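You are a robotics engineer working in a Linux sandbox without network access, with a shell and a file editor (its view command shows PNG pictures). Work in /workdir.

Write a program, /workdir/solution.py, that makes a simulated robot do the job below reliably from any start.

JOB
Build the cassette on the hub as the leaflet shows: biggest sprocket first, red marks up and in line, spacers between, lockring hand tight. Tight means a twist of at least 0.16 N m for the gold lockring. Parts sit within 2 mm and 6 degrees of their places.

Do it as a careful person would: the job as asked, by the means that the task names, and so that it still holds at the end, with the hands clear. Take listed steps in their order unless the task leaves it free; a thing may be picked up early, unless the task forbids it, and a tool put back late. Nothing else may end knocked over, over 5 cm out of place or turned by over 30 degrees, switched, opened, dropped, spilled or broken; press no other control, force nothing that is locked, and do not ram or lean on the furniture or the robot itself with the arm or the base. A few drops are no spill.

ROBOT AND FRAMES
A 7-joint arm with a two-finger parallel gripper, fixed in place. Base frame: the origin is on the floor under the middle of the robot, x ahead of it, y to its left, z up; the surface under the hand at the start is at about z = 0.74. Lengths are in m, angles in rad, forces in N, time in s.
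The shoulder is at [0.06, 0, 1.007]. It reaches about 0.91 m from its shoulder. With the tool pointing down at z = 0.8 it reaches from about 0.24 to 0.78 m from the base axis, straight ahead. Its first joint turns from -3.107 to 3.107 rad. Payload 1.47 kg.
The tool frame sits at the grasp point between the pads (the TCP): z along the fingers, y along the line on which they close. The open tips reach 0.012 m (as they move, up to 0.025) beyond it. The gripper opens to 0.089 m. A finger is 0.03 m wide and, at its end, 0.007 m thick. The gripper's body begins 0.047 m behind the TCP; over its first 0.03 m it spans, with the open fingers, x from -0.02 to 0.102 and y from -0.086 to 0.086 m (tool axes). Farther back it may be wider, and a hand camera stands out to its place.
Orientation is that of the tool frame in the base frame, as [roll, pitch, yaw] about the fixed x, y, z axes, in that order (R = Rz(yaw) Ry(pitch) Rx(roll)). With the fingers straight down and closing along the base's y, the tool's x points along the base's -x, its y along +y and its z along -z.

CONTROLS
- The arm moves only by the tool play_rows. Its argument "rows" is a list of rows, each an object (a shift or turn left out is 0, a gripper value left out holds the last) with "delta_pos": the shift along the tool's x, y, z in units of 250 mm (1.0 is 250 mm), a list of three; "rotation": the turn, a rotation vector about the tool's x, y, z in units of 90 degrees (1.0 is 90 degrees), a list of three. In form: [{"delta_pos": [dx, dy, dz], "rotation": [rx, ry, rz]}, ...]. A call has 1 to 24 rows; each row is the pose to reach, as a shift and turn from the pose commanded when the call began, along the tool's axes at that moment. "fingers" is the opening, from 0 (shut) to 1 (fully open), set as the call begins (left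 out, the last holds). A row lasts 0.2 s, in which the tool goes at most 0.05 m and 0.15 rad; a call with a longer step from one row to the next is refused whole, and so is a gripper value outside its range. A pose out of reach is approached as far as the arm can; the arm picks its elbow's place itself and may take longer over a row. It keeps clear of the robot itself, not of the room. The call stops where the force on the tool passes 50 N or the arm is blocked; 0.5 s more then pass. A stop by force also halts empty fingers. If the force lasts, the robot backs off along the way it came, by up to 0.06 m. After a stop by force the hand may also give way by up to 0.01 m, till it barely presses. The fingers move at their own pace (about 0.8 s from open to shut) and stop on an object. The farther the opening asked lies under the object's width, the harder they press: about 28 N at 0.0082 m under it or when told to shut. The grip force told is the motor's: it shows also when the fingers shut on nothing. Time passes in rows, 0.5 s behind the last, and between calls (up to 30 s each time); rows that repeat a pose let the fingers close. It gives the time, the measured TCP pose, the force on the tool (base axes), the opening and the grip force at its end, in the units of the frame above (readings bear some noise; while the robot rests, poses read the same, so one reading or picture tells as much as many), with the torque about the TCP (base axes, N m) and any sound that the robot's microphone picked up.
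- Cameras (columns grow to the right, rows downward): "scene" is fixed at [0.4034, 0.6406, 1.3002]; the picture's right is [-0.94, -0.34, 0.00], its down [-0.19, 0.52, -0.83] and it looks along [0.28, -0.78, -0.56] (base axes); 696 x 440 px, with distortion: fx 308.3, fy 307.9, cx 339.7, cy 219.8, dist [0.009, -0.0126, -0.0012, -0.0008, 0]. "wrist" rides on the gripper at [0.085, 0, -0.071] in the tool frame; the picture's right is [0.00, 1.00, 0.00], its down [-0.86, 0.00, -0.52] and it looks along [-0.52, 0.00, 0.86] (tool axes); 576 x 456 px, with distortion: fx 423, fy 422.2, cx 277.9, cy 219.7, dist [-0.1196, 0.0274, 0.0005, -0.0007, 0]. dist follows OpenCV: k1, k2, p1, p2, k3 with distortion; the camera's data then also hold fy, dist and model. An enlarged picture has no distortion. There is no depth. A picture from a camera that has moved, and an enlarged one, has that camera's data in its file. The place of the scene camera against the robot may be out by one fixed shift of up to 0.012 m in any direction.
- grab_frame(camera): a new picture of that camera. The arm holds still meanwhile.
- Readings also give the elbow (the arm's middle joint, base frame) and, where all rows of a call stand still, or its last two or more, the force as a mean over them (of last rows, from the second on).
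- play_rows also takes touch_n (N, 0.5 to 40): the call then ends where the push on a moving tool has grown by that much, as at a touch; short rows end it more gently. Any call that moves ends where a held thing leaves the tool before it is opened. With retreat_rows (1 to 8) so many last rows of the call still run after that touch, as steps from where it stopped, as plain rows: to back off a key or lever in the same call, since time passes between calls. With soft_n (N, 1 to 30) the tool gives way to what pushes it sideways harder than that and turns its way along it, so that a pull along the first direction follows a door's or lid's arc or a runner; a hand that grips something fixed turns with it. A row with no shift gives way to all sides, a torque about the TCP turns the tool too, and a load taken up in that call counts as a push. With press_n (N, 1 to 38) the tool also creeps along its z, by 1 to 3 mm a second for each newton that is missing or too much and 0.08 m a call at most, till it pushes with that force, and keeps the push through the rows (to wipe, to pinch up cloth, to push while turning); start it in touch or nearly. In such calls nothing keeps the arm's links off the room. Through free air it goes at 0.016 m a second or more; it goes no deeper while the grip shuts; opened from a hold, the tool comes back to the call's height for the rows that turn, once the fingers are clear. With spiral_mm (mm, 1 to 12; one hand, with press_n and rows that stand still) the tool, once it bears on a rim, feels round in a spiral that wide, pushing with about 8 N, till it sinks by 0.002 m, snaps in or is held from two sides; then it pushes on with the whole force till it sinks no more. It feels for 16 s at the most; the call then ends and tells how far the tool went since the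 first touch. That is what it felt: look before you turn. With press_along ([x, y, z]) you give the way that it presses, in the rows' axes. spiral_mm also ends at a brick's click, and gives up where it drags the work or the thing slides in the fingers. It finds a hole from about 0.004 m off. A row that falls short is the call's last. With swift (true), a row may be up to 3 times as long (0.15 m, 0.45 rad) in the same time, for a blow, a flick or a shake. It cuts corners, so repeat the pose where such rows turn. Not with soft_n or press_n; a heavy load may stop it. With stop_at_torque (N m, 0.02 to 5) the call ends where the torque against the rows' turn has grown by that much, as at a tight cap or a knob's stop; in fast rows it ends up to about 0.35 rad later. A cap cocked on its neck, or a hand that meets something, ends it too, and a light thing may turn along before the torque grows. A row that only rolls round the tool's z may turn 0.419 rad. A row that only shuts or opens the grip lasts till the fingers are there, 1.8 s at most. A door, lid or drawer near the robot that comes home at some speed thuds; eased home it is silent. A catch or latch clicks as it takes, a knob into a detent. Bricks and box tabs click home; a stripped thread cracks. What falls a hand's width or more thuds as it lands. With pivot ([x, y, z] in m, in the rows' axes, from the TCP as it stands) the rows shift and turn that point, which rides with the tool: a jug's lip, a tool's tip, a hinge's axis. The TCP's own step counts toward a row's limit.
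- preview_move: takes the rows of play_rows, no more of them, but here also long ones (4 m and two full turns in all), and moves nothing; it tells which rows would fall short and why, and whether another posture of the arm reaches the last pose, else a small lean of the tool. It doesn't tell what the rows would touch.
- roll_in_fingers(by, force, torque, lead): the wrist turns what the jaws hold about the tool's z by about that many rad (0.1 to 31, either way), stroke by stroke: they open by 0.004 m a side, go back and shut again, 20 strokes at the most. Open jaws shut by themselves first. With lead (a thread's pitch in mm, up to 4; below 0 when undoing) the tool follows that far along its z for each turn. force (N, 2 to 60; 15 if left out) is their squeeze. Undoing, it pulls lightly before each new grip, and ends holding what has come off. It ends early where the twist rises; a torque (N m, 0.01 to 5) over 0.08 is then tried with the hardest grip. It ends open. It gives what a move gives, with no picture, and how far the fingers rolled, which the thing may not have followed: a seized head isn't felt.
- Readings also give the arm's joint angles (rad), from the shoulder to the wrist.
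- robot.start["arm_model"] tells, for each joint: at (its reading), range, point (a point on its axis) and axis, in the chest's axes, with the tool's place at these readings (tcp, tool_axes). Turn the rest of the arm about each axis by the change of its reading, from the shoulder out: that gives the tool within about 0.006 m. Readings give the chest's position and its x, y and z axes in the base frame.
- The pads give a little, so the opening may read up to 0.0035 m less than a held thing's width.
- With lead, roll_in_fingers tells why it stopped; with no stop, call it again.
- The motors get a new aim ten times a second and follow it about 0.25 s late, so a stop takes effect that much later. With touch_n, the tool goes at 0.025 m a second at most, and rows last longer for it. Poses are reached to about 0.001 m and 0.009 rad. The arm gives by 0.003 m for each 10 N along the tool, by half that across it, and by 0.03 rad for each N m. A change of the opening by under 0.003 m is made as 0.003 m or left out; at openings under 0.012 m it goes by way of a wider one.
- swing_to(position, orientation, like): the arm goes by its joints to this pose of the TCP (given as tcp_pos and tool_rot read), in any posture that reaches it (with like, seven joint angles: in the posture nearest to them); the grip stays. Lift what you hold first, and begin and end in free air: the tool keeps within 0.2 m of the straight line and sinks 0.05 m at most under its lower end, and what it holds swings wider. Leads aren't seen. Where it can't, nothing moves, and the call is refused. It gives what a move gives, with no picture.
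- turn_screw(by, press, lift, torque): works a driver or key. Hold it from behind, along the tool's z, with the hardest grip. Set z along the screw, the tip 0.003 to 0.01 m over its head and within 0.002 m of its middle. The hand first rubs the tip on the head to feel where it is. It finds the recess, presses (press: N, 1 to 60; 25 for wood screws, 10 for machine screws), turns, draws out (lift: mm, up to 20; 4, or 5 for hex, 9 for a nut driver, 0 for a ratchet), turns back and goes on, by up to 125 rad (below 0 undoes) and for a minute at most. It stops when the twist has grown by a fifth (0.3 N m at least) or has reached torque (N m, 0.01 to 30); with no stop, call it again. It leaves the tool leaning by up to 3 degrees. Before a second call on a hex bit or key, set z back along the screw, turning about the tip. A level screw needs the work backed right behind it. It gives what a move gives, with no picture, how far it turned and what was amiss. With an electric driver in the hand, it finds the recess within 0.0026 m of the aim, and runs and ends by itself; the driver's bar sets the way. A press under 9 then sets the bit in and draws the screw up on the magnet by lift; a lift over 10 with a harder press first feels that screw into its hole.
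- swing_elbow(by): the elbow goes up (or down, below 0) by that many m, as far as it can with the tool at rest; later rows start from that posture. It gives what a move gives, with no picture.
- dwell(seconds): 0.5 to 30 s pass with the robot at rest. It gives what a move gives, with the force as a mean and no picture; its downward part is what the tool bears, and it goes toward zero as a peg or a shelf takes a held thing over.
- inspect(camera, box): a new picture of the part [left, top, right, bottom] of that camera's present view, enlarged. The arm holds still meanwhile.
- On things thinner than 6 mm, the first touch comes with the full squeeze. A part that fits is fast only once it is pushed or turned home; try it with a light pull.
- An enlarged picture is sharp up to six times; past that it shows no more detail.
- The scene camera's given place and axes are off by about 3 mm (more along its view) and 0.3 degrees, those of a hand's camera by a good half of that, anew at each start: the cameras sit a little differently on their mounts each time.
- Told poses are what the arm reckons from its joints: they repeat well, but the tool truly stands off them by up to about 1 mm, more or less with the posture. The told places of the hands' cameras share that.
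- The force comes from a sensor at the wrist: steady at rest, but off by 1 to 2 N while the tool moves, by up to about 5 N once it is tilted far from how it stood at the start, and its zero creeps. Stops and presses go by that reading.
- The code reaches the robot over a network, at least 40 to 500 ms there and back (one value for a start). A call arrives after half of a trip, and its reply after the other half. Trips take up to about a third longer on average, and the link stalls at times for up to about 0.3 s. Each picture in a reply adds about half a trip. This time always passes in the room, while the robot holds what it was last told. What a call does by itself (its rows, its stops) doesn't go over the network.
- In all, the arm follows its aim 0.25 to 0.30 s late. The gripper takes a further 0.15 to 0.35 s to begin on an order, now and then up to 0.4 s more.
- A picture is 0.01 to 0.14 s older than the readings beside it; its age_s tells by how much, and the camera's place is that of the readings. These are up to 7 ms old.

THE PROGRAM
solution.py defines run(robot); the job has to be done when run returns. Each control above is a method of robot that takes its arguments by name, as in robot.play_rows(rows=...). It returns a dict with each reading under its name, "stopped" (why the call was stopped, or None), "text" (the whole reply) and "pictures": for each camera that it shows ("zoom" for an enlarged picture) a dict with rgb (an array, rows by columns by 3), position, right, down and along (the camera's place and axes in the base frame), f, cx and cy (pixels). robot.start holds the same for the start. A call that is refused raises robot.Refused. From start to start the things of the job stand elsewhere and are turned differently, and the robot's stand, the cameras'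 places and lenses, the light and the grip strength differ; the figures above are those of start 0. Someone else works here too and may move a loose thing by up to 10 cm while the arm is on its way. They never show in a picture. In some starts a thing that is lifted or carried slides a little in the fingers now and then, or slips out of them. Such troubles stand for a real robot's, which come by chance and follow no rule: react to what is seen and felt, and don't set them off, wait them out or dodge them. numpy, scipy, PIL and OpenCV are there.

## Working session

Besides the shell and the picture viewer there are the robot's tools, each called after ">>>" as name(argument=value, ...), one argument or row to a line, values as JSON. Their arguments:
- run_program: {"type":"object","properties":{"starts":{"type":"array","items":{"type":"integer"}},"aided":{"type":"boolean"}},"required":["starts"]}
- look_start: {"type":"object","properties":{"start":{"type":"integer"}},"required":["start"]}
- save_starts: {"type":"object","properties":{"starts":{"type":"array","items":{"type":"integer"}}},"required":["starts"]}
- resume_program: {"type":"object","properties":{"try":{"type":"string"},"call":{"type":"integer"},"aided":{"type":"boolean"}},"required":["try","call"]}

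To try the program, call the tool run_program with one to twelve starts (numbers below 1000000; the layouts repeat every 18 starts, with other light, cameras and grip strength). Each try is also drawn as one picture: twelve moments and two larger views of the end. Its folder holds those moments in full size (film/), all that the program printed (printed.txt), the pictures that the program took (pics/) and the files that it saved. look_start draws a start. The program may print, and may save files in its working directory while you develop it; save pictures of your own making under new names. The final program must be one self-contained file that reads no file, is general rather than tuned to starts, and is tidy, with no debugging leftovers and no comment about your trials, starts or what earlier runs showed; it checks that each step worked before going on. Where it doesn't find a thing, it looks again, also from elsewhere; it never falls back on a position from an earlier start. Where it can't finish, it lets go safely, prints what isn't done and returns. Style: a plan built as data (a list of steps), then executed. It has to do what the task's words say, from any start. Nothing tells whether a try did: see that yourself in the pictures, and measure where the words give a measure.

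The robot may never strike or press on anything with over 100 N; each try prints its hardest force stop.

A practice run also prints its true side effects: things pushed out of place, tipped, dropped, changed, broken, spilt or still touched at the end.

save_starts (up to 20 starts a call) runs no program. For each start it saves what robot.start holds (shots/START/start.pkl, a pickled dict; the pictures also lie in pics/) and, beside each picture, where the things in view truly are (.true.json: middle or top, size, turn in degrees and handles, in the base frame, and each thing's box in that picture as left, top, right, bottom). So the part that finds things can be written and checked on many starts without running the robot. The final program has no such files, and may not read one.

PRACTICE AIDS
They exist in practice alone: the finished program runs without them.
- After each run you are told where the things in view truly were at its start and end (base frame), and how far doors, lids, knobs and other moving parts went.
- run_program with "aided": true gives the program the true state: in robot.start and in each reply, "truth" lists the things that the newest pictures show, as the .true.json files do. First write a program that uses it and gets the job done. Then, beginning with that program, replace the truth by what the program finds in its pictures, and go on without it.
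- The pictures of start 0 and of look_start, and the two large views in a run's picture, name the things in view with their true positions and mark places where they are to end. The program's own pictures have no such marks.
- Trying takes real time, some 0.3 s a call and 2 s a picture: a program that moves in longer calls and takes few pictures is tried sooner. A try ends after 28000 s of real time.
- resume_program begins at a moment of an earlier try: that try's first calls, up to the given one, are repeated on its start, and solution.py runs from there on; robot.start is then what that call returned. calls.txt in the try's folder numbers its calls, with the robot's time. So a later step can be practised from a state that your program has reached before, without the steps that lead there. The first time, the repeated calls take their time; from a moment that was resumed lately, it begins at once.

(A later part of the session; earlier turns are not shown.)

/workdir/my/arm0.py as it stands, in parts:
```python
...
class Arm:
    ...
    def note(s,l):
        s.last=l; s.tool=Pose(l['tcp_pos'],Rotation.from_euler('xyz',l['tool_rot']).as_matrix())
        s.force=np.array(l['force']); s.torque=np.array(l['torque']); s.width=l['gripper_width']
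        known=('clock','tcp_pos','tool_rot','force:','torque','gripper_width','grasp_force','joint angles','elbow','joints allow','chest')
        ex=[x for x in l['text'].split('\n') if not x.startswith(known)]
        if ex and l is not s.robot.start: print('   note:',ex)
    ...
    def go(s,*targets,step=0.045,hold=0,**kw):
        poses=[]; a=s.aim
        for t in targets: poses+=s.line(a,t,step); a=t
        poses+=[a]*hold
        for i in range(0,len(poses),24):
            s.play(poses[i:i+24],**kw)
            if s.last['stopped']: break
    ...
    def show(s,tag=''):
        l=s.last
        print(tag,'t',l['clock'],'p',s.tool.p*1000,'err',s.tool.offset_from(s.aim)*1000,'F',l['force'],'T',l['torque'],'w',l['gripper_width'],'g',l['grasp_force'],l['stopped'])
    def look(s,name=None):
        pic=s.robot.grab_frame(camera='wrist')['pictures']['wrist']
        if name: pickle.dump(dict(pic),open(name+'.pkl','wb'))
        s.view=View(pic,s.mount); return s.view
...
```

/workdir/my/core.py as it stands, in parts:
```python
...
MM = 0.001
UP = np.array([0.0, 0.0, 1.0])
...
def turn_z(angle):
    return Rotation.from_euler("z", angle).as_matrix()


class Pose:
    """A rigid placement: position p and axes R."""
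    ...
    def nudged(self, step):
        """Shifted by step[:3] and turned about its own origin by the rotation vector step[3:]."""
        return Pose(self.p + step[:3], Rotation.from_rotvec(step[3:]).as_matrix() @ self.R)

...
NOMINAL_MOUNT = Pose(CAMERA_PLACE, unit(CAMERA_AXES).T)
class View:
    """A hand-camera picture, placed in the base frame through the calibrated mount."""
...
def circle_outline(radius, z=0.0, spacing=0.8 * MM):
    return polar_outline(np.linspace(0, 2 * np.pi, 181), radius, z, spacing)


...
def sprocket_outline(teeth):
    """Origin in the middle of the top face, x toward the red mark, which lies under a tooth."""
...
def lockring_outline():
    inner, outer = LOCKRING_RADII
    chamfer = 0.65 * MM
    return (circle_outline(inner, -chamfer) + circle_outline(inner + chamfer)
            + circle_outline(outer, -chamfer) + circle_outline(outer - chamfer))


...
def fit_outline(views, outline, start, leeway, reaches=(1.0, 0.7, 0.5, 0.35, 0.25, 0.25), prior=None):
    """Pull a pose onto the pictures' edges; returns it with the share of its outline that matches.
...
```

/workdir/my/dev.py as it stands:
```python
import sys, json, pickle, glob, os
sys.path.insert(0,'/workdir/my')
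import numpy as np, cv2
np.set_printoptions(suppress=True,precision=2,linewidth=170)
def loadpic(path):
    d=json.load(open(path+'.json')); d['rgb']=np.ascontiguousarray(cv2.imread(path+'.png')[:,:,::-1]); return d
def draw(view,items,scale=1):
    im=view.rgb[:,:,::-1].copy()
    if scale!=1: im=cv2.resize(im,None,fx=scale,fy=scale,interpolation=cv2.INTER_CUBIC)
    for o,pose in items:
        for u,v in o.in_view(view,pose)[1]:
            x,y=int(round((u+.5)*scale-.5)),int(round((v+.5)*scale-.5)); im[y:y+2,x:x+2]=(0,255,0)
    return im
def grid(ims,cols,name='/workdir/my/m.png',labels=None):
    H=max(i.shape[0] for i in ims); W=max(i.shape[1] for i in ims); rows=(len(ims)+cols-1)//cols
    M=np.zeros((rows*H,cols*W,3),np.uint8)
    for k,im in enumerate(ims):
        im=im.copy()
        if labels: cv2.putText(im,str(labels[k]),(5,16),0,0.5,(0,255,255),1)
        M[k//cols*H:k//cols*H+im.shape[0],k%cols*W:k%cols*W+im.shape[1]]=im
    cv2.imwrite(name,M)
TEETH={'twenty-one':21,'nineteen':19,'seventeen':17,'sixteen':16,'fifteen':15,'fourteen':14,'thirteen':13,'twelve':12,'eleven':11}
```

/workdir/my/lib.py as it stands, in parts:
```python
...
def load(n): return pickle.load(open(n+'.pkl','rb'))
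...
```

```bash
cd /workdir; grep -v "note: \['mean force: [^']*'\]$" runs/012_start0/printed.txt | cut -c1-200
```

```text
start [ 554.24 -337.92  870.99] yaw -180.00 tilt [ 0.09 -0.21] 0.8480015993118286 rel hub [ 0.08 -0.46 14.55]
  turn 0 0 t 493.4 p [ 553.7 -338.6  888.4] err [-0.9   0.    0.    0.8   1.38  1.8 ] F [-1.3, 1.8, 3.1] T [0.02, 0.12, 0.04] w 0.0391 g 26.9 None
  turn 0 1 t 495.5 p [ 553.2 -338.1  888.4] err [-1.4   0.5   0.   -0.37  7.86 -3.61] F [-2.6, 1.4, 2.3] T [0.0, 0.03, 0.03] w 0.0391 g 26.4 None
  turn 0 2 t 497.6 p [ 553.  -337.6  888.3] err [0. 0. 0. 0. 0. 0.] F [-3.1, 2.2, 2.5] T [0.18, 0.13, 0.02] w 0.0391 g 27.2 None
   ring [ 553.32 -337.63  870.94] yaw -180.00 tilt [-0.03  0.26] 0.8596484065055847 rel hub [-0.84 -0.17 14.5 ]
  turn 0 3 t 500.8 p [ 553.8 -338.3  888.2] err [-0.8   0.3   0.    1.38 -0.8   1.6 ] F [-4.2, 4.1, 2.6] T [0.07, 0.19, 0.03] w 0.0389 g 25.6 None
  turn 0 4 t 502.9 p [ 553.5 -338.4  888.2] err [-1.1   0.2   0.    2.03  0.49  2.2 ] F [-6.0, 4.2, 2.3] T [0.12, 0.05, 0.03] w 0.0389 g 26.2 None
  turn 0 5 t 505.1 p [ 553.1 -338.1  888.2] err [0. 0. 0. 0. 0. 0.] F [-6.1, 4.5, 2.6] T [0.1, 0.24, 0.04] w 0.0389 g 26.1 None
   ring [ 553.39 -337.19  870.83] yaw 180.00 tilt [0.22 0.5 ] 0.8007335662841797 rel hub [-0.77  0.27 14.39]
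  turn 0 6 t 508.3 p [ 552.9 -337.9  888.1] err [0. 0. 0. 0. 0. 0.] F [-8.6, 6.0, 2.4] T [0.07, 0.19, 0.04] w 0.0389 g 25.7 None
  turn 0 7 t 510.3 p [ 553.  -337.6  888.1] err [0. 0. 0. 0. 0. 0.] F [-11.9, 9.3, 2.6] T [0.21, 0.24, 0.04] w 0.0389 g 25.6 None
  turn 0 8 t 512.4 p [ 553.3 -337.6  888. ] err [0. 0. 0. 0. 0. 0.] F [-14.6, 11.0, 1.7] T [0.16, 0.36, 0.02] w 0.0389 g 25.8 None
   ring [ 553.91 -337.62  870.83] yaw 180.00 tilt [0.61 0.22] 0.8325609564781189 rel hub [-0.25 -0.16 14.39]
stroke [ 553.95 -337.61  870.9 ] yaw 180.00 tilt [0.59 0.28] 0.8916547894477844 rel hub [-0.21 -0.15 14.46]
   short [  7.7   -2.8    2.59 -11.76 -21.58   7.05]
back [ 553.97 -337.5   870.57] yaw -180.00 tilt [ 0.13 -0.32] 0.8985101580619812 rel hub [-0.19 -0.04 14.13]
grip t 527.8 p [ 553.7 -339.7  889.3] err [-0.9  -1.1   0.29 -7.01 -1.57 -6.79] F [-1.0, 0.2, -0.1] T [0.0, 0.05, 0.0] w 0.0389 g 24.9 None
  turn 1 0 t 530.3 p [ 552.5 -339.2  889.1] err [0. 0. 0. 0. 0. 0.] F [-4.6, 2.6, 2.6] T [0.05, 0.04, 0.03] w 0.0389 g 25.1 None
  turn 1 1 t 532.4 p [ 551.5 -338.4  888.8] err [0. 0. 0. 0. 0. 0.] F [-9.8, 3.9, 2.4] T [0.08, 0.21, 0.05] w 0.0389 g 25.3 None
  turn 1 2 t 534.5 p [ 552.6 -337.   888.6] err [0. 0. 0. 0. 0. 0.] F [-14.7, 7.9, 1.3] T [0.19, 0.34, 0.02] w 0.0389 g 25.5 None
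   ring [ 553.55 -337.63  870.55] yaw 180.00 tilt [0.01 0.14] 0.848197340965271 rel hub [-0.61 -0.17 14.11]
  turn 1 3 t 537.7 p [ 555.8 -337.9  887.7] err [ 1.2   0.7   0.   -1.1  -5.13  7.6 ] F [-13.3, 8.4, 2.6] T [0.11, 0.35, 0.02] w 0.0389 g 25.2 None
  turn 1 4 t 539.8 p [ 555.5 -339.4  887.7] err [ 0.9  -0.8   0.   -5.26 -4.89  3.2 ] F [-13.5, 7.0, 2.2] T [0.06, 0.43, 0.04] w 0.0389 g 24.6 None
  turn 1 5 t 541.8 p [ 554.3 -340.   887.8] err [-0.3  -1.4   0.   -4.99 -5.6   1.81] F [-13.1, 5.1, 1.8] T [0.09, 0.44, 0.06] w 0.0389 g 25.0 None
   ring [ 553.54 -337.11  870.28] yaw 180.00 tilt [0.21 0.43] 0.7905516028404236 rel hub [-0.62  0.35 13.84]
  turn 1 6 t 545.0 p [ 552.7 -340.1  887.5] err [0. 0. 0. 0. 0. 0.] F [-18.2, 7.9, 3.2] T [0.13, 0.41, 0.09] w 0.0389 g 25.1 None
  turn 1 7 t 547.1 p [ 552.3 -339.3  887.5] err [0. 0. 0. 0. 0. 0.] F [-20.7, 7.8, 2.5] T [0.12, 0.51, 0.08] w 0.0389 g 25.3 None
  turn 1 8 t 549.2 p [ 556.7 -338.2  887.1] err [0. 0. 0. 0. 0. 0.] F [-16.5, 6.0, 1.0] T [0.18, 0.4, 0.03] w 0.0389 g 25.1 None
   ring [ 554.01 -337.62  870.57] yaw 180.00 tilt [0.63 0.33] 0.8245702385902405 rel hub [-0.15 -0.16 14.13]
stroke [ 553.99 -337.57  870.62] yaw 180.00 tilt [0.59 0.27] 0.9079964756965637 rel hub [-0.17 -0.11 14.18]
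   short [  8.3   -0.6    2.26  -2.52 -26.97  12.1 ]
back [ 554.2  -337.68  869.84] yaw -180.00 tilt [ 0.1  -0.34] 0.90146404504776 rel hub [ 0.04 -0.22 13.4 ]
grip t 564.4 p [ 554.6 -338.3  888.6] err [ 0.    0.3  -0.14 -5.    1.6  -1.8 ] F [-0.5, 0.2, 0.0] T [-0.01, 0.06, 0.0] w 0.0391 g 26.0 None
  turn 2 0 t 566.4 p [ 553.7 -338.3  888.5] err [-0.9   0.3   0.    0.08  4.11 -7.2 ] F [-2.8, 1.1, 2.0] T [-0.01, 0.09, 0.04] w 0.0391 g 25.5 None
  turn 2 1 t 568.5 p [ 553.2 -338.   888.4] err [0. 0. 0. 0. 0. 0.] F [-4.8, 3.8, 3.0] T [-0.05, 0.07, 0.03] w 0.0391 g 25.9 None
  turn 2 2 t 570.6 p [ 553.7 -337.9  888.6] err [-0.9   0.7   0.    1.59  2.    2.  ] F [-6.7, 4.3, 2.3] T [0.05, 0.19, 0.02] w 0.0389 g 25.2 None
   ring [ 553.38 -337.5   869.9 ] yaw -180.00 tilt [-0.04  0.07] 0.8351873159408569 rel hub [-0.78 -0.04 13.46]
  turn 2 3 t 573.8 p [ 553.6 -337.7  888.6] err [-1.    0.9   0.    1.15  2.8  -0.4 ] F [-7.3, 4.4, 3.4] T [0.16, 0.14, 0.03] w 0.0389 g 25.4 None
  turn 2 4 t 575.9 p [ 553.4 -337.6  888.5] err [0. 0. 0. 0. 0. 0.] F [-6.2, 3.8, 2.3] T [0.09, 0.23, 0.03] w 0.0389 g 25.2 None
  turn 2 5 t 578.0 p [ 553.6 -337.8  888.3] err [-1.    0.8   0.    8.99  7.6   1.83] F [-11.3, 8.0, 4.0] T [0.09, 0.25, 0.04] w 0.0389 g 24.9 None
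   ring [ 553.41 -336.99  869.75] yaw 180.00 tilt [0.29 0.45] 0.8245649337768555 rel hub [-0.75  0.47 13.31]
  turn 2 6 t 581.1 p [ 553.5 -337.7  888.3] err [-1.1   0.9   0.    5.16  6.95  1.4 ] F [-10.7, 7.2, 2.5] T [0.12, 0.17, 0.03] w 0.0389 g 24.6 None
  turn 2 7 t 583.2 p [ 553.6 -337.6  888.2] err [-1.    1.    0.    9.18  5.29 -2.01] F [-10.5, 7.5, 2.8] T [0.05, 0.22, 0.04] w 0.0389 g 25.0 None
  turn 2 8 t 585.3 p [ 553.8 -337.5  888.2] err [-0.8   1.1   0.    6.59  5.    0.39] F [-9.7, 7.0, 2.7] T [0.19, 0.27, 0.03] w 0.0389 g 24.8 None
   ring [ 554.09 -337.52  869.72] yaw 180.00 tilt [0.64 0.3 ] 0.8242545127868652 rel hub [-0.07 -0.06 13.28]
stroke [ 554.07 -337.51  869.75] yaw 180.00 tilt [0.6  0.26] 0.8979552388191223 rel hub [-0.09 -0.05 13.31]
   short [ 3.2  -1.2   0.63 -3.16 -2.64  6.2 ]
back [ 554.32 -337.33  868.87] yaw -180.00 tilt [ 0.1  -0.33] 0.9127070903778076 rel hub [ 0.16  0.13 12.43]
grip t 601.0 p [ 554.1 -339.   887.7] err [-0.5  -0.4  -0.17 -2.    0.6  -3.8 ] F [-0.8, 0.2, -0.3] T [-0.01, 0.07, 0.0] w 0.0391 g 26.1 None
  turn 3 0 t 603.0 p [ 553.  -338.9  887.7] err [0. 0. 0. 0. 0. 0.] F [-2.8, 1.3, 3.0] T [0.06, 0.1, 0.04] w 0.0391 g 26.0 None
  turn 3 1 t 605.1 p [ 552.2 -338.3  887.5] err [0. 0. 0. 0. 0. 0.] F [-7.1, 2.9, 1.9] T [-0.03, 0.09, 0.05] w 0.0391 g 26.3 None
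  turn 3 2 t 607.2 p [ 552.7 -337.4  887.5] err [0. 0. 0. 0. 0. 0.] F [-12.1, 5.4, 2.4] T [0.29, 0.26, 0.04] w 0.0391 g 26.3 None
   ring [ 553.57 -337.35  869.12] yaw 180.00 tilt [0.01 0.17] 0.8744034767150879 rel hub [-0.59  0.11 12.68]
  turn 3 3 t 610.3 p [ 555.  -338.4  887. ] err [ 0.4   0.2   0.   -0.37 -7.86  3.61] F [-11.2, 5.6, 3.5] T [0.16, 0.2, 0.02] w 0.0389 g 25.4 None
  turn 3 4 t 612.4 p [ 554.3 -339.3  887.1] err [-0.3  -0.7   0.    1.66 -0.87  5.2 ] F [-13.0, 5.9, 2.6] T [0.14, 0.21, 0.04] w 0.0389 g 25.3 None
  turn 3 5 t 614.5 p [ 553.3 -339.5  887.2] err [0. 0. 0. 0. 0. 0.] F [-13.7, 6.4, 2.7] T [0.14, 0.31, 0.05] w 0.0389 g 25.8 None
   ring [ 553.46 -337.04  869.04] yaw 180.00 tilt [0.22 0.45] 0.8079472184181213 rel hub [-0.7   0.42 12.6 ]
  turn 3 6 t 617.7 p [ 552.5 -339.3  886.8] err [0. 0. 0. 0. 0. 0.] F [-16.6, 6.6, 2.4] T [0.17, 0.38, 0.07] w 0.0389 g 25.0 None
  turn 3 7 t 619.8 p [ 552.6 -338.2  886.7] err [0. 0. 0. 0. 0. 0.] F [-21.6, 8.0, 2.8] T [0.18, 0.5, 0.06] w 0.0389 g 24.8 None
  turn 3 8 t 621.9 p [ 557.7 -337.2  886. ] err [0. 0. 0. 0. 0. 0.] F [-17.0, 8.0, 1.3] T [0.17, 0.37, 0.0] w 0.0389 g 25.1 None
   ring [ 553.87 -337.63  868.93] yaw 180.00 tilt [0.64 0.24] 0.8349807262420654 rel hub [-0.29 -0.17 12.49]
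stroke [ 553.8  -337.62  868.93] yaw 180.00 tilt [0.6  0.25] 0.907202959060669 rel hub [-0.36 -0.16 12.49]
   short [  7.7   -2.3    3.15 -11.01 -25.51   7.02]
back [ 554.16 -337.35  868.69] yaw -180.00 tilt [ 0.21 -0.33] 0.8966062068939209 rel hub [-0.    0.11 12.25]
grip t 637.3 p [ 554.4 -337.8  886.6] err [-0.2   0.8  -0.45 -3.    1.59  3.2 ] F [-2.4, 0.4, 0.1] T [0.03, 0.11, 0.0] w 0.0391 g 25.5 None
  turn 4 0 t 639.4 p [ 554.  -337.8  886.5] err [-0.6   0.8   0.   -0.94  2.38  3.8 ] F [-3.8, 0.7, 3.1] T [-0.01, 0.14, 0.03] w 0.0391 g 26.6 None
  turn 4 1 t 641.5 p [ 553.2 -337.6  886.3] err [0. 0. 0. 0. 0. 0.] F [-5.0, 2.6, 2.5] T [-0.05, 0.07, 0.04] w 0.0391 g 26.5 None
  turn 4 2 t 643.5 p [ 553.2 -337.4  886.1] err [0. 0. 0. 0. 0. 0.] F [-8.7, 5.9, 2.3] T [0.07, 0.23, 0.04] w 0.0391 g 26.2 None
   ring [ 553.22 -337.25  868.58] yaw 180.00 tilt [0.01 0.09] 0.8730213642120361 rel hub [-0.94  0.21 12.14]
  turn 4 3 t 646.7 p [ 553.6 -337.3  885.9] err [0. 0. 0. 0. 0. 0.] F [-11.6, 7.7, 3.4] T [0.12, 0.33, 0.03] w 0.0391 g 26.1 None
  turn 4 4 t 648.8 p [ 555.2 -340.8  885.9] err [0. 0. 0. 0. 0. 0.] F [-9.2, 4.2, 3.8] T [0.12, 0.31, 0.06] w 0.0389 g 25.4 None
  turn 4 5 t 650.9 p [ 553.3 -341.3  885.8] err [0. 0. 0. 0. 0. 0.] F [-10.2, 1.3, 3.3] T [0.03, 0.28, 0.06] w 0.0389 g 25.1 None
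   ring [ 553.56 -337.02  868.31] yaw 180.00 tilt [0.22 0.46] 0.8066081404685974 rel hub [-0.6   0.44 11.87]
  turn 4 6 t 654.0 p [ 551.6 -340.6  885.9] err [0. 0. 0. 0. 0. 0.] F [-15.6, 0.6, 4.2] T [-0.04, 0.21, 0.08] w 0.0389 g 25.4 None
  turn 4 7 t 656.1 p [ 552.5 -337.9  885.1] err [0. 0. 0. 0. 0. 0.] F [-17.8, 1.9, 2.2] T [0.05, 0.46, 0.03] w 0.0389 g 24.7 None
  turn 4 8 t 658.2 p [ 555.9 -337.5  884.7] err [0. 0. 0. 0. 0. 0.] F [-15.9, 3.0, 2.2] T [0.03, 0.35, 0.0] w 0.0389 g 25.3 None
   ring [ 554.1  -337.64  868.47] yaw 180.00 tilt [0.64 0.22] 0.8491345047950745 rel hub [-0.06 -0.18 12.03]
stroke [ 554.11 -337.6   868.46] yaw 180.00 tilt [0.6  0.25] 0.9095063209533691 rel hub [-0.05 -0.14 12.02]
   short [  8.7    2.7    1.23  -1.91 -19.71  10.15]
back [ 554.3  -337.41  868.  ] yaw -180.00 tilt [ 0.1  -0.35] 0.917778730392456 rel hub [ 0.14  0.05 11.56]
grip t 673.6 p [ 554.3 -339.1  886.4] err [-0.3  -0.5  -0.17 -4.   -1.59 -3.79] F [-0.4, 0.0, -0.1] T [0.02, 0.03, 0.0] w 0.0391 g 26.4 None
  creep 88.9 t 675.4 p [ 554.3 -339.1  886.4] err [0.  0.  0.  0.  0.  2.5] F [0.0, -0.3, -0.3] T [0.03, 0.02, 0.03] w 0.0391 g 26.3 None
  creep 87.9 t 677.0 p [ 554.3 -339.1  886.4] err [ 0.    0.    0.    1.   -0.04  2.  ] F [0.0, -0.1, -0.2] T [0.01, 0.03, 0.02] w 0.0391 g 25.8 None
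  creep 86.9 t 678.8 p [ 554.2 -339.1  886.4] err [-0.1  0.   0.   0.   0.   2.5] F [-0.1, -0.2, -0.3] T [0.02, 0.0, 0.03] w 0.0391 g 26.0 None
  creep 86.0 t 680.4 p [ 554.2 -339.1  886.4] err [-0.1  0.   0.   0.   0.   4. ] F [0.1, -0.1, -0.4] T [0.02, 0.03, 0.01] w 0.0391 g 26.4 None
  creep 84.8 t 682.1 p [ 554.2 -339.1  886.4] err [-0.1  0.   0.   0.  -0.   0.5] F [0.1, -0.1, -0.6] T [0.0, 0.02, 0.03] w 0.0391 g 26.2 None
  creep 83.8 t 683.8 p [ 554.1 -339.1  886.4] err [-0.2  0.   0.   0.  -0.   1. ] F [0.1, 0.1, -0.3] T [-0.03, 0.03, 0.01] w 0.0391 g 25.9 None
  creep 82.9 t 685.5 p [ 554.1 -339.1  886.4] err [-0.2  0.   0.   0.   0.   2.5] F [0.1, 0.0, -0.4] T [-0.02, 0.04, 0.03] w 0.0391 g 25.9 None
  creep 81.9 t 687.2 p [ 554.  -339.1  886.4] err [-0.3   0.    0.    0.99 -0.14  3.  ] F [0.0, -0.1, -0.3] T [0.0, 0.04, 0.01] w 0.0391 g 26.4 None
  creep 81.0 t 688.9 p [ 554.  -339.1  886.4] err [-0.3  0.   0.   0.   0.   4.5] F [-0.2, 0.0, -0.3] T [-0.02, 0.01, 0.03] w 0.0391 g 26.0 None
  creep 79.7 t 690.6 p [ 554.  -339.1  886.4] err [-0.3   0.    0.    0.98 -0.18 -1.  ] F [0.1, -0.1, -0.5] T [0.0, 0.04, 0.03] w 0.0391 g 26.1 None
  creep 78.8 t 692.2 p [ 553.9 -339.1  886.3] err [-0.4  0.  -0.1  0.   0.   1.5] F [-0.2, 0.0, -0.2] T [-0.02, 0.0, 0.03] w 0.0391 g 26.6 None
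  creep 77.8 t 694.0 p [ 553.9 -339.1  886.3] err [-0.4   0.   -0.1   0.98 -0.21  1.  ] F [0.0, 0.2, -0.4] T [-0.03, 0.01, 0.02] w 0.0391 g 25.8 None
  creep 76.9 t 695.6 p [ 553.9 -339.1  886.3] err [-0.4  0.  -0.1 -0.  -0.   2.5] F [0.0, 0.0, -0.4] T [0.0, 0.01, 0.02] w 0.0391 g 25.7 None
  creep 75.9 t 697.3 p [ 553.7 -339.   886.4] err [-0.6   0.1   0.    0.97 -0.25  2.  ] F [0.2, 0.1, -0.6] T [-0.01, 0.04, 0.03] w 0.0391 g 26.8 None
open t 698.8 p [ 554.7 -338.6  886.4] err [ 0.4   0.5   0.    0.97 -0.25  2.  ] F [0.1, 0.1, -0.5] T [-0.02, 0.01, -0.01] w 0.0512 g 0.1 None
end [ 554.   -337.54  868.1 ] yaw -180.00 tilt [ 0.15 -0.34] 0.8915891647338867 rel hub [-0.16 -0.08 11.66]
```

```bash
cd /workdir/my; cat > g10.py <<'EOF'
from dev import *
from core import *
mount=NOMINAL_MOUNT.nudged(np.array([0.53,0.47,-1.02,-0.16,0.24,-0.21])*MM)
hub=Pose([0.55416,-0.33746,0.85644],turn_z(np.pi))
fs=sorted(glob.glob('/workdir/runs/011_start0/pics/*wrist.png'))[-8:]
ims=[]
cap=circle_outline(5*MM,12*MM,0.5*MM)
for f in fs:
    v=View(loadpic(f[:-4]),mount)
    best=[]
    for z in (8,9,10,11,12,13,14,15):
        P,sh=fit_outline([v],lockring_outline(),Pose(hub.p+z*MM*UP),[.002]*3+[.03,.03,1e-4],reaches=(1,.7,.5,.35,.25)); best.append((sh,P))
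    sh,P=max(best,key=lambda t:t[0])
    print(os.path.basename(f),'tool',v.tool.p*1000,np.degrees(v.tool.yaw).round(),'ring',(P.p-hub.p)*1000,np.degrees(P.R[:2,2]),round(sh,2))
    ims.append(draw(v,[(lockring_outline(),P),(cap,hub),(sprocket_outline(11),hub)],2.2)[440:880,374:858])
grid(ims,4,labels=[os.path.basename(f) for f in fs])
EOF
python3 g10.py
```

```text
362_wrist.png tool [ 553.42 -337.54  889.03] -90.0 ring [-0.68  0.44 11.55] [0.56 0.44] 0.8
372_wrist.png tool [ 553.91 -337.87  885.95] 113.0 ring [-0.01 -1.06 13.3 ] [0.3  0.15] 0.77
383_wrist.png tool [ 553.64 -337.42  887.23] 113.0 ring [-0.12 -1.   12.94] [0.22 0.01] 0.76
393_wrist.png tool [ 553.65 -337.27  888.94] 113.0 ring [-0.03 -1.01 12.52] [ 0.37 -0.07] 0.78
404_wrist.png tool [ 553.46 -337.55  887.82] 113.0 ring [-0.37 -1.02 11.9 ] [ 0.25 -0.26] 0.77
414_wrist.png tool [ 553.69 -337.24  887.01] 113.0 ring [-0.08 -0.96 11.36] [ 0.21 -0.19] 0.78
425_wrist.png tool [ 553.77 -338.36  885.42] 112.0 ring [-0.28 -1.06 11.07] [ 0.26 -0.2 ] 0.8
446_wrist.png tool [ 553.94 -337.9   884.66] 167.0 ring [-0.17 -0.48 10.31] [0.83 0.39] 0.8
```

View /workdir/my/m.png

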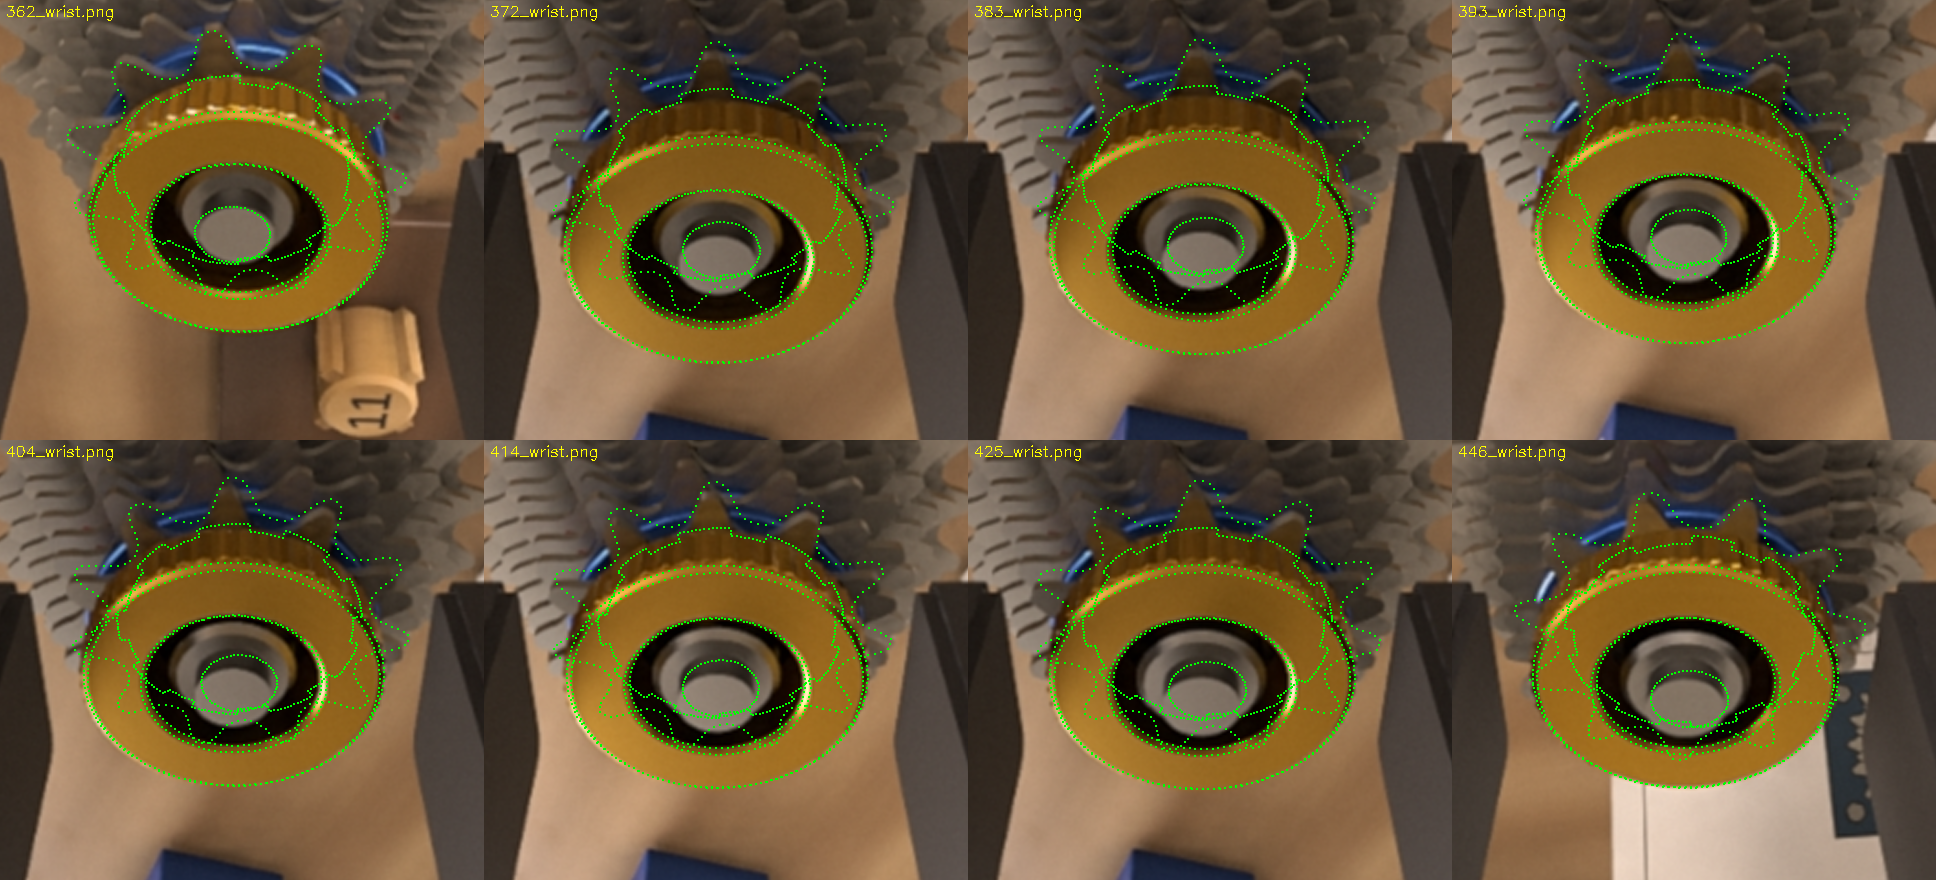

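```bash
cd /workdir/my; python3 - <<'EOF'
from dev import *
for s in range(0,38):
    T={}
    for f in glob.glob(f'/workdir/shots/{s}/pics/*.true.json'):
        for t in json.load(open(f))['things']: T[(t['name'],tuple(t['centre']))]=t
    P=np.array([k[1] for k in T]); az=np.degrees(np.arctan2(P[:,1],P[:,0]-0.06)); r=np.hypot(P[:,1],P[:,0]-0.06)
    st=pickle.load(open(f'/workdir/shots/{s}/start.pkl','rb'))
    other=sorted({k[0] for k in T if 'sprocket' not in k[0] and 'blue spacer' not in k[0]})
    print(s,len(T),'az',az.min().round(),az.max().round(),'r',r.min().round(2),r.max().round(2),'z',sorted({k[1][2] for k in T}),np.round(st['tcp_pos'],2),round(st['tool_rot'][2],2),other)
EOF
```

```text
0 16 az -61.0 5.0 r 0.27 0.55 z [0.771, 0.777] [ 0.36 -0.06  1.12] 3.14 []
1 16 az 2.0 70.0 r 0.33 0.55 z [0.771, 0.777] [0.21 0.34 1.15] -3.14 []
2 16 az 5.0 64.0 r 0.4 0.65 z [0.771, 0.777] [0.34 0.16 1.13] 3.14 []
3 16 az -1.0 45.0 r 0.43 0.68 z [0.771, 0.777] [0.48 0.24 1.15] -3.14 []
4 16 az 11.0 65.0 r 0.42 0.66 z [0.771, 0.777] [0.41 0.04 1.16] 3.14 []
5 16 az -54.0 20.0 r 0.28 0.49 z [0.771, 0.777] [0.4  0.33 1.15] 3.14 []
6 16 az -3.0 54.0 r 0.37 0.58 z [0.771, 0.777] [0.14 0.46 1.13] -3.14 []
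7 16 az -2.0 45.0 r 0.45 0.67 z [0.771, 0.777] [ 0.45 -0.15  1.15] -3.14 []
8 16 az -56.0 12.0 r 0.25 0.52 z [0.771, 0.777] [0.37 0.12 1.1 ] 3.14 []
9 16 az 2.0 68.0 r 0.34 0.57 z [0.771, 0.777] [ 0.4  -0.02  1.06] -3.14 []
10 16 az 1.0 59.0 r 0.39 0.61 z [0.771, 0.777] [0.09 0.48 1.14] -3.14 []
11 16 az 6.0 51.0 r 0.48 0.69 z [0.771, 0.777] [0.43 0.04 1.14] 3.14 []
12 16 az 2.0 59.0 r 0.39 0.61 z [0.771, 0.777] [0.46 0.22 1.16] 3.14 []
13 16 az 11.0 64.0 r 0.44 0.66 z [0.771, 0.777] [0.41 0.24 1.05] -3.14 []
14 16 az 5.0 51.0 r 0.47 0.69 z [0.771, 0.777] [0.13 0.4  1.06] -3.14 []
15 16 az 6.0 56.0 r 0.45 0.67 z [0.771, 0.777] [0.18 0.33 1.06] -3.14 []
16 16 az 3.0 59.0 r 0.39 0.61 z [0.771, 0.777] [0.07 0.37 1.06] 3.14 []
17 16 az 9.0 63.0 r 0.44 0.67 z [0.771, 0.777] [0.38 0.3  1.13] 3.14 []
18 16 az -61.0 5.0 r 0.27 0.55 z [0.771, 0.777] [ 0.43 -0.29  1.08] -3.14 []
19 16 az 2.0 70.0 r 0.33 0.55 z [0.771, 0.777] [0.38 0.04 1.05] 3.14 []
20 16 az 5.0 64.0 r 0.4 0.65 z [0.771, 0.777] [0.05 0.39 1.12] -3.14 []
21 16 az -1.0 45.0 r 0.43 0.68 z [0.771, 0.777] [0.38 0.1  1.12] -3.14 []
22 16 az 11.0 65.0 r 0.42 0.66 z [0.771, 0.777] [ 0.46 -0.02  1.14] 3.14 []
23 16 az -54.0 20.0 r 0.28 0.49 z [0.771, 0.777] [ 0.4  -0.35  1.05] 3.14 []
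24 16 az -3.0 54.0 r 0.37 0.58 z [0.771, 0.777] [0.18 0.41 1.16] -3.14 []
25 16 az -2.0 45.0 r 0.45 0.67 z [0.771, 0.777] [0.36 0.39 1.13] 3.14 []
26 16 az -56.0 12.0 r 0.25 0.52 z [0.771, 0.777] [ 0.3  -0.42  1.15] -3.14 []
27 16 az 2.0 68.0 r 0.34 0.57 z [0.771, 0.777] [0.37 0.32 1.13] -3.14 []
28 16 az 1.0 59.0 r 0.39 0.61 z [0.771, 0.777] [0.47 0.25 1.15] -3.14 []
29 16 az 6.0 51.0 r 0.48 0.69 z [0.771, 0.777] [0.16 0.51 1.07] -3.14 []
30 16 az 2.0 59.0 r 0.39 0.61 z [0.771, 0.777] [0.38 0.18 1.12] -3.14 []
31 16 az 11.0 64.0 r 0.44 0.66 z [0.771, 0.777] [0.29 0.36 1.1 ] -3.14 []
32 16 az 5.0 51.0 r 0.47 0.69 z [0.771, 0.777] [0.18 0.36 1.1 ] -3.14 []
33 16 az 6.0 56.0 r 0.45 0.67 z [0.771, 0.777] [0.07 0.41 1.15] -3.14 []
34 16 az 3.0 59.0 r 0.39 0.61 z [0.771, 0.777] [0.19 0.42 1.15] -3.14 []
35 16 az 9.0 63.0 r 0.44 0.67 z [0.771, 0.777] [0.47 0.24 1.12] -3.14 []
36 16 az -61.0 5.0 r 0.27 0.55 z [0.771, 0.777] [0.41 0.17 1.13] 3.14 []
37 16 az 2.0 70.0 r 0.33 0.55 z [0.771, 0.777] [ 0.39 -0.01  1.06] 3.14 []
```

```bash
cd /workdir/my; cat > e10.py <<'EOF'
def run(robot):
    a=Arm(robot)
    def pose(az):
        h=az-np.pi/2
        return Pose([0.06+0.47*np.cos(az),0.47*np.sin(az),1.08],turn_z(h)@Rotation.from_euler('y',0.26).as_matrix()@np.diag([-1.,1,-1]))
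    az=np.radians(80); P=pose(az)
    a.note(robot.swing_to(position=P.p.tolist(),orientation=Rotation.from_matrix(P.R).as_euler('xyz').tolist(),like=[float(az),0.1,0,1.8,0,1.2,-np.pi/2])); a.aim=P
    for d in (80,50,20,-10,-40):
        a.go(pose(np.radians(d)),hold=2); a.show(f'az {d}'); print(a.last['joint angles'])
        a.look()
EOF
cat core.py arm0.py e10.py > ../solution.py
```

```text
(no output)
```

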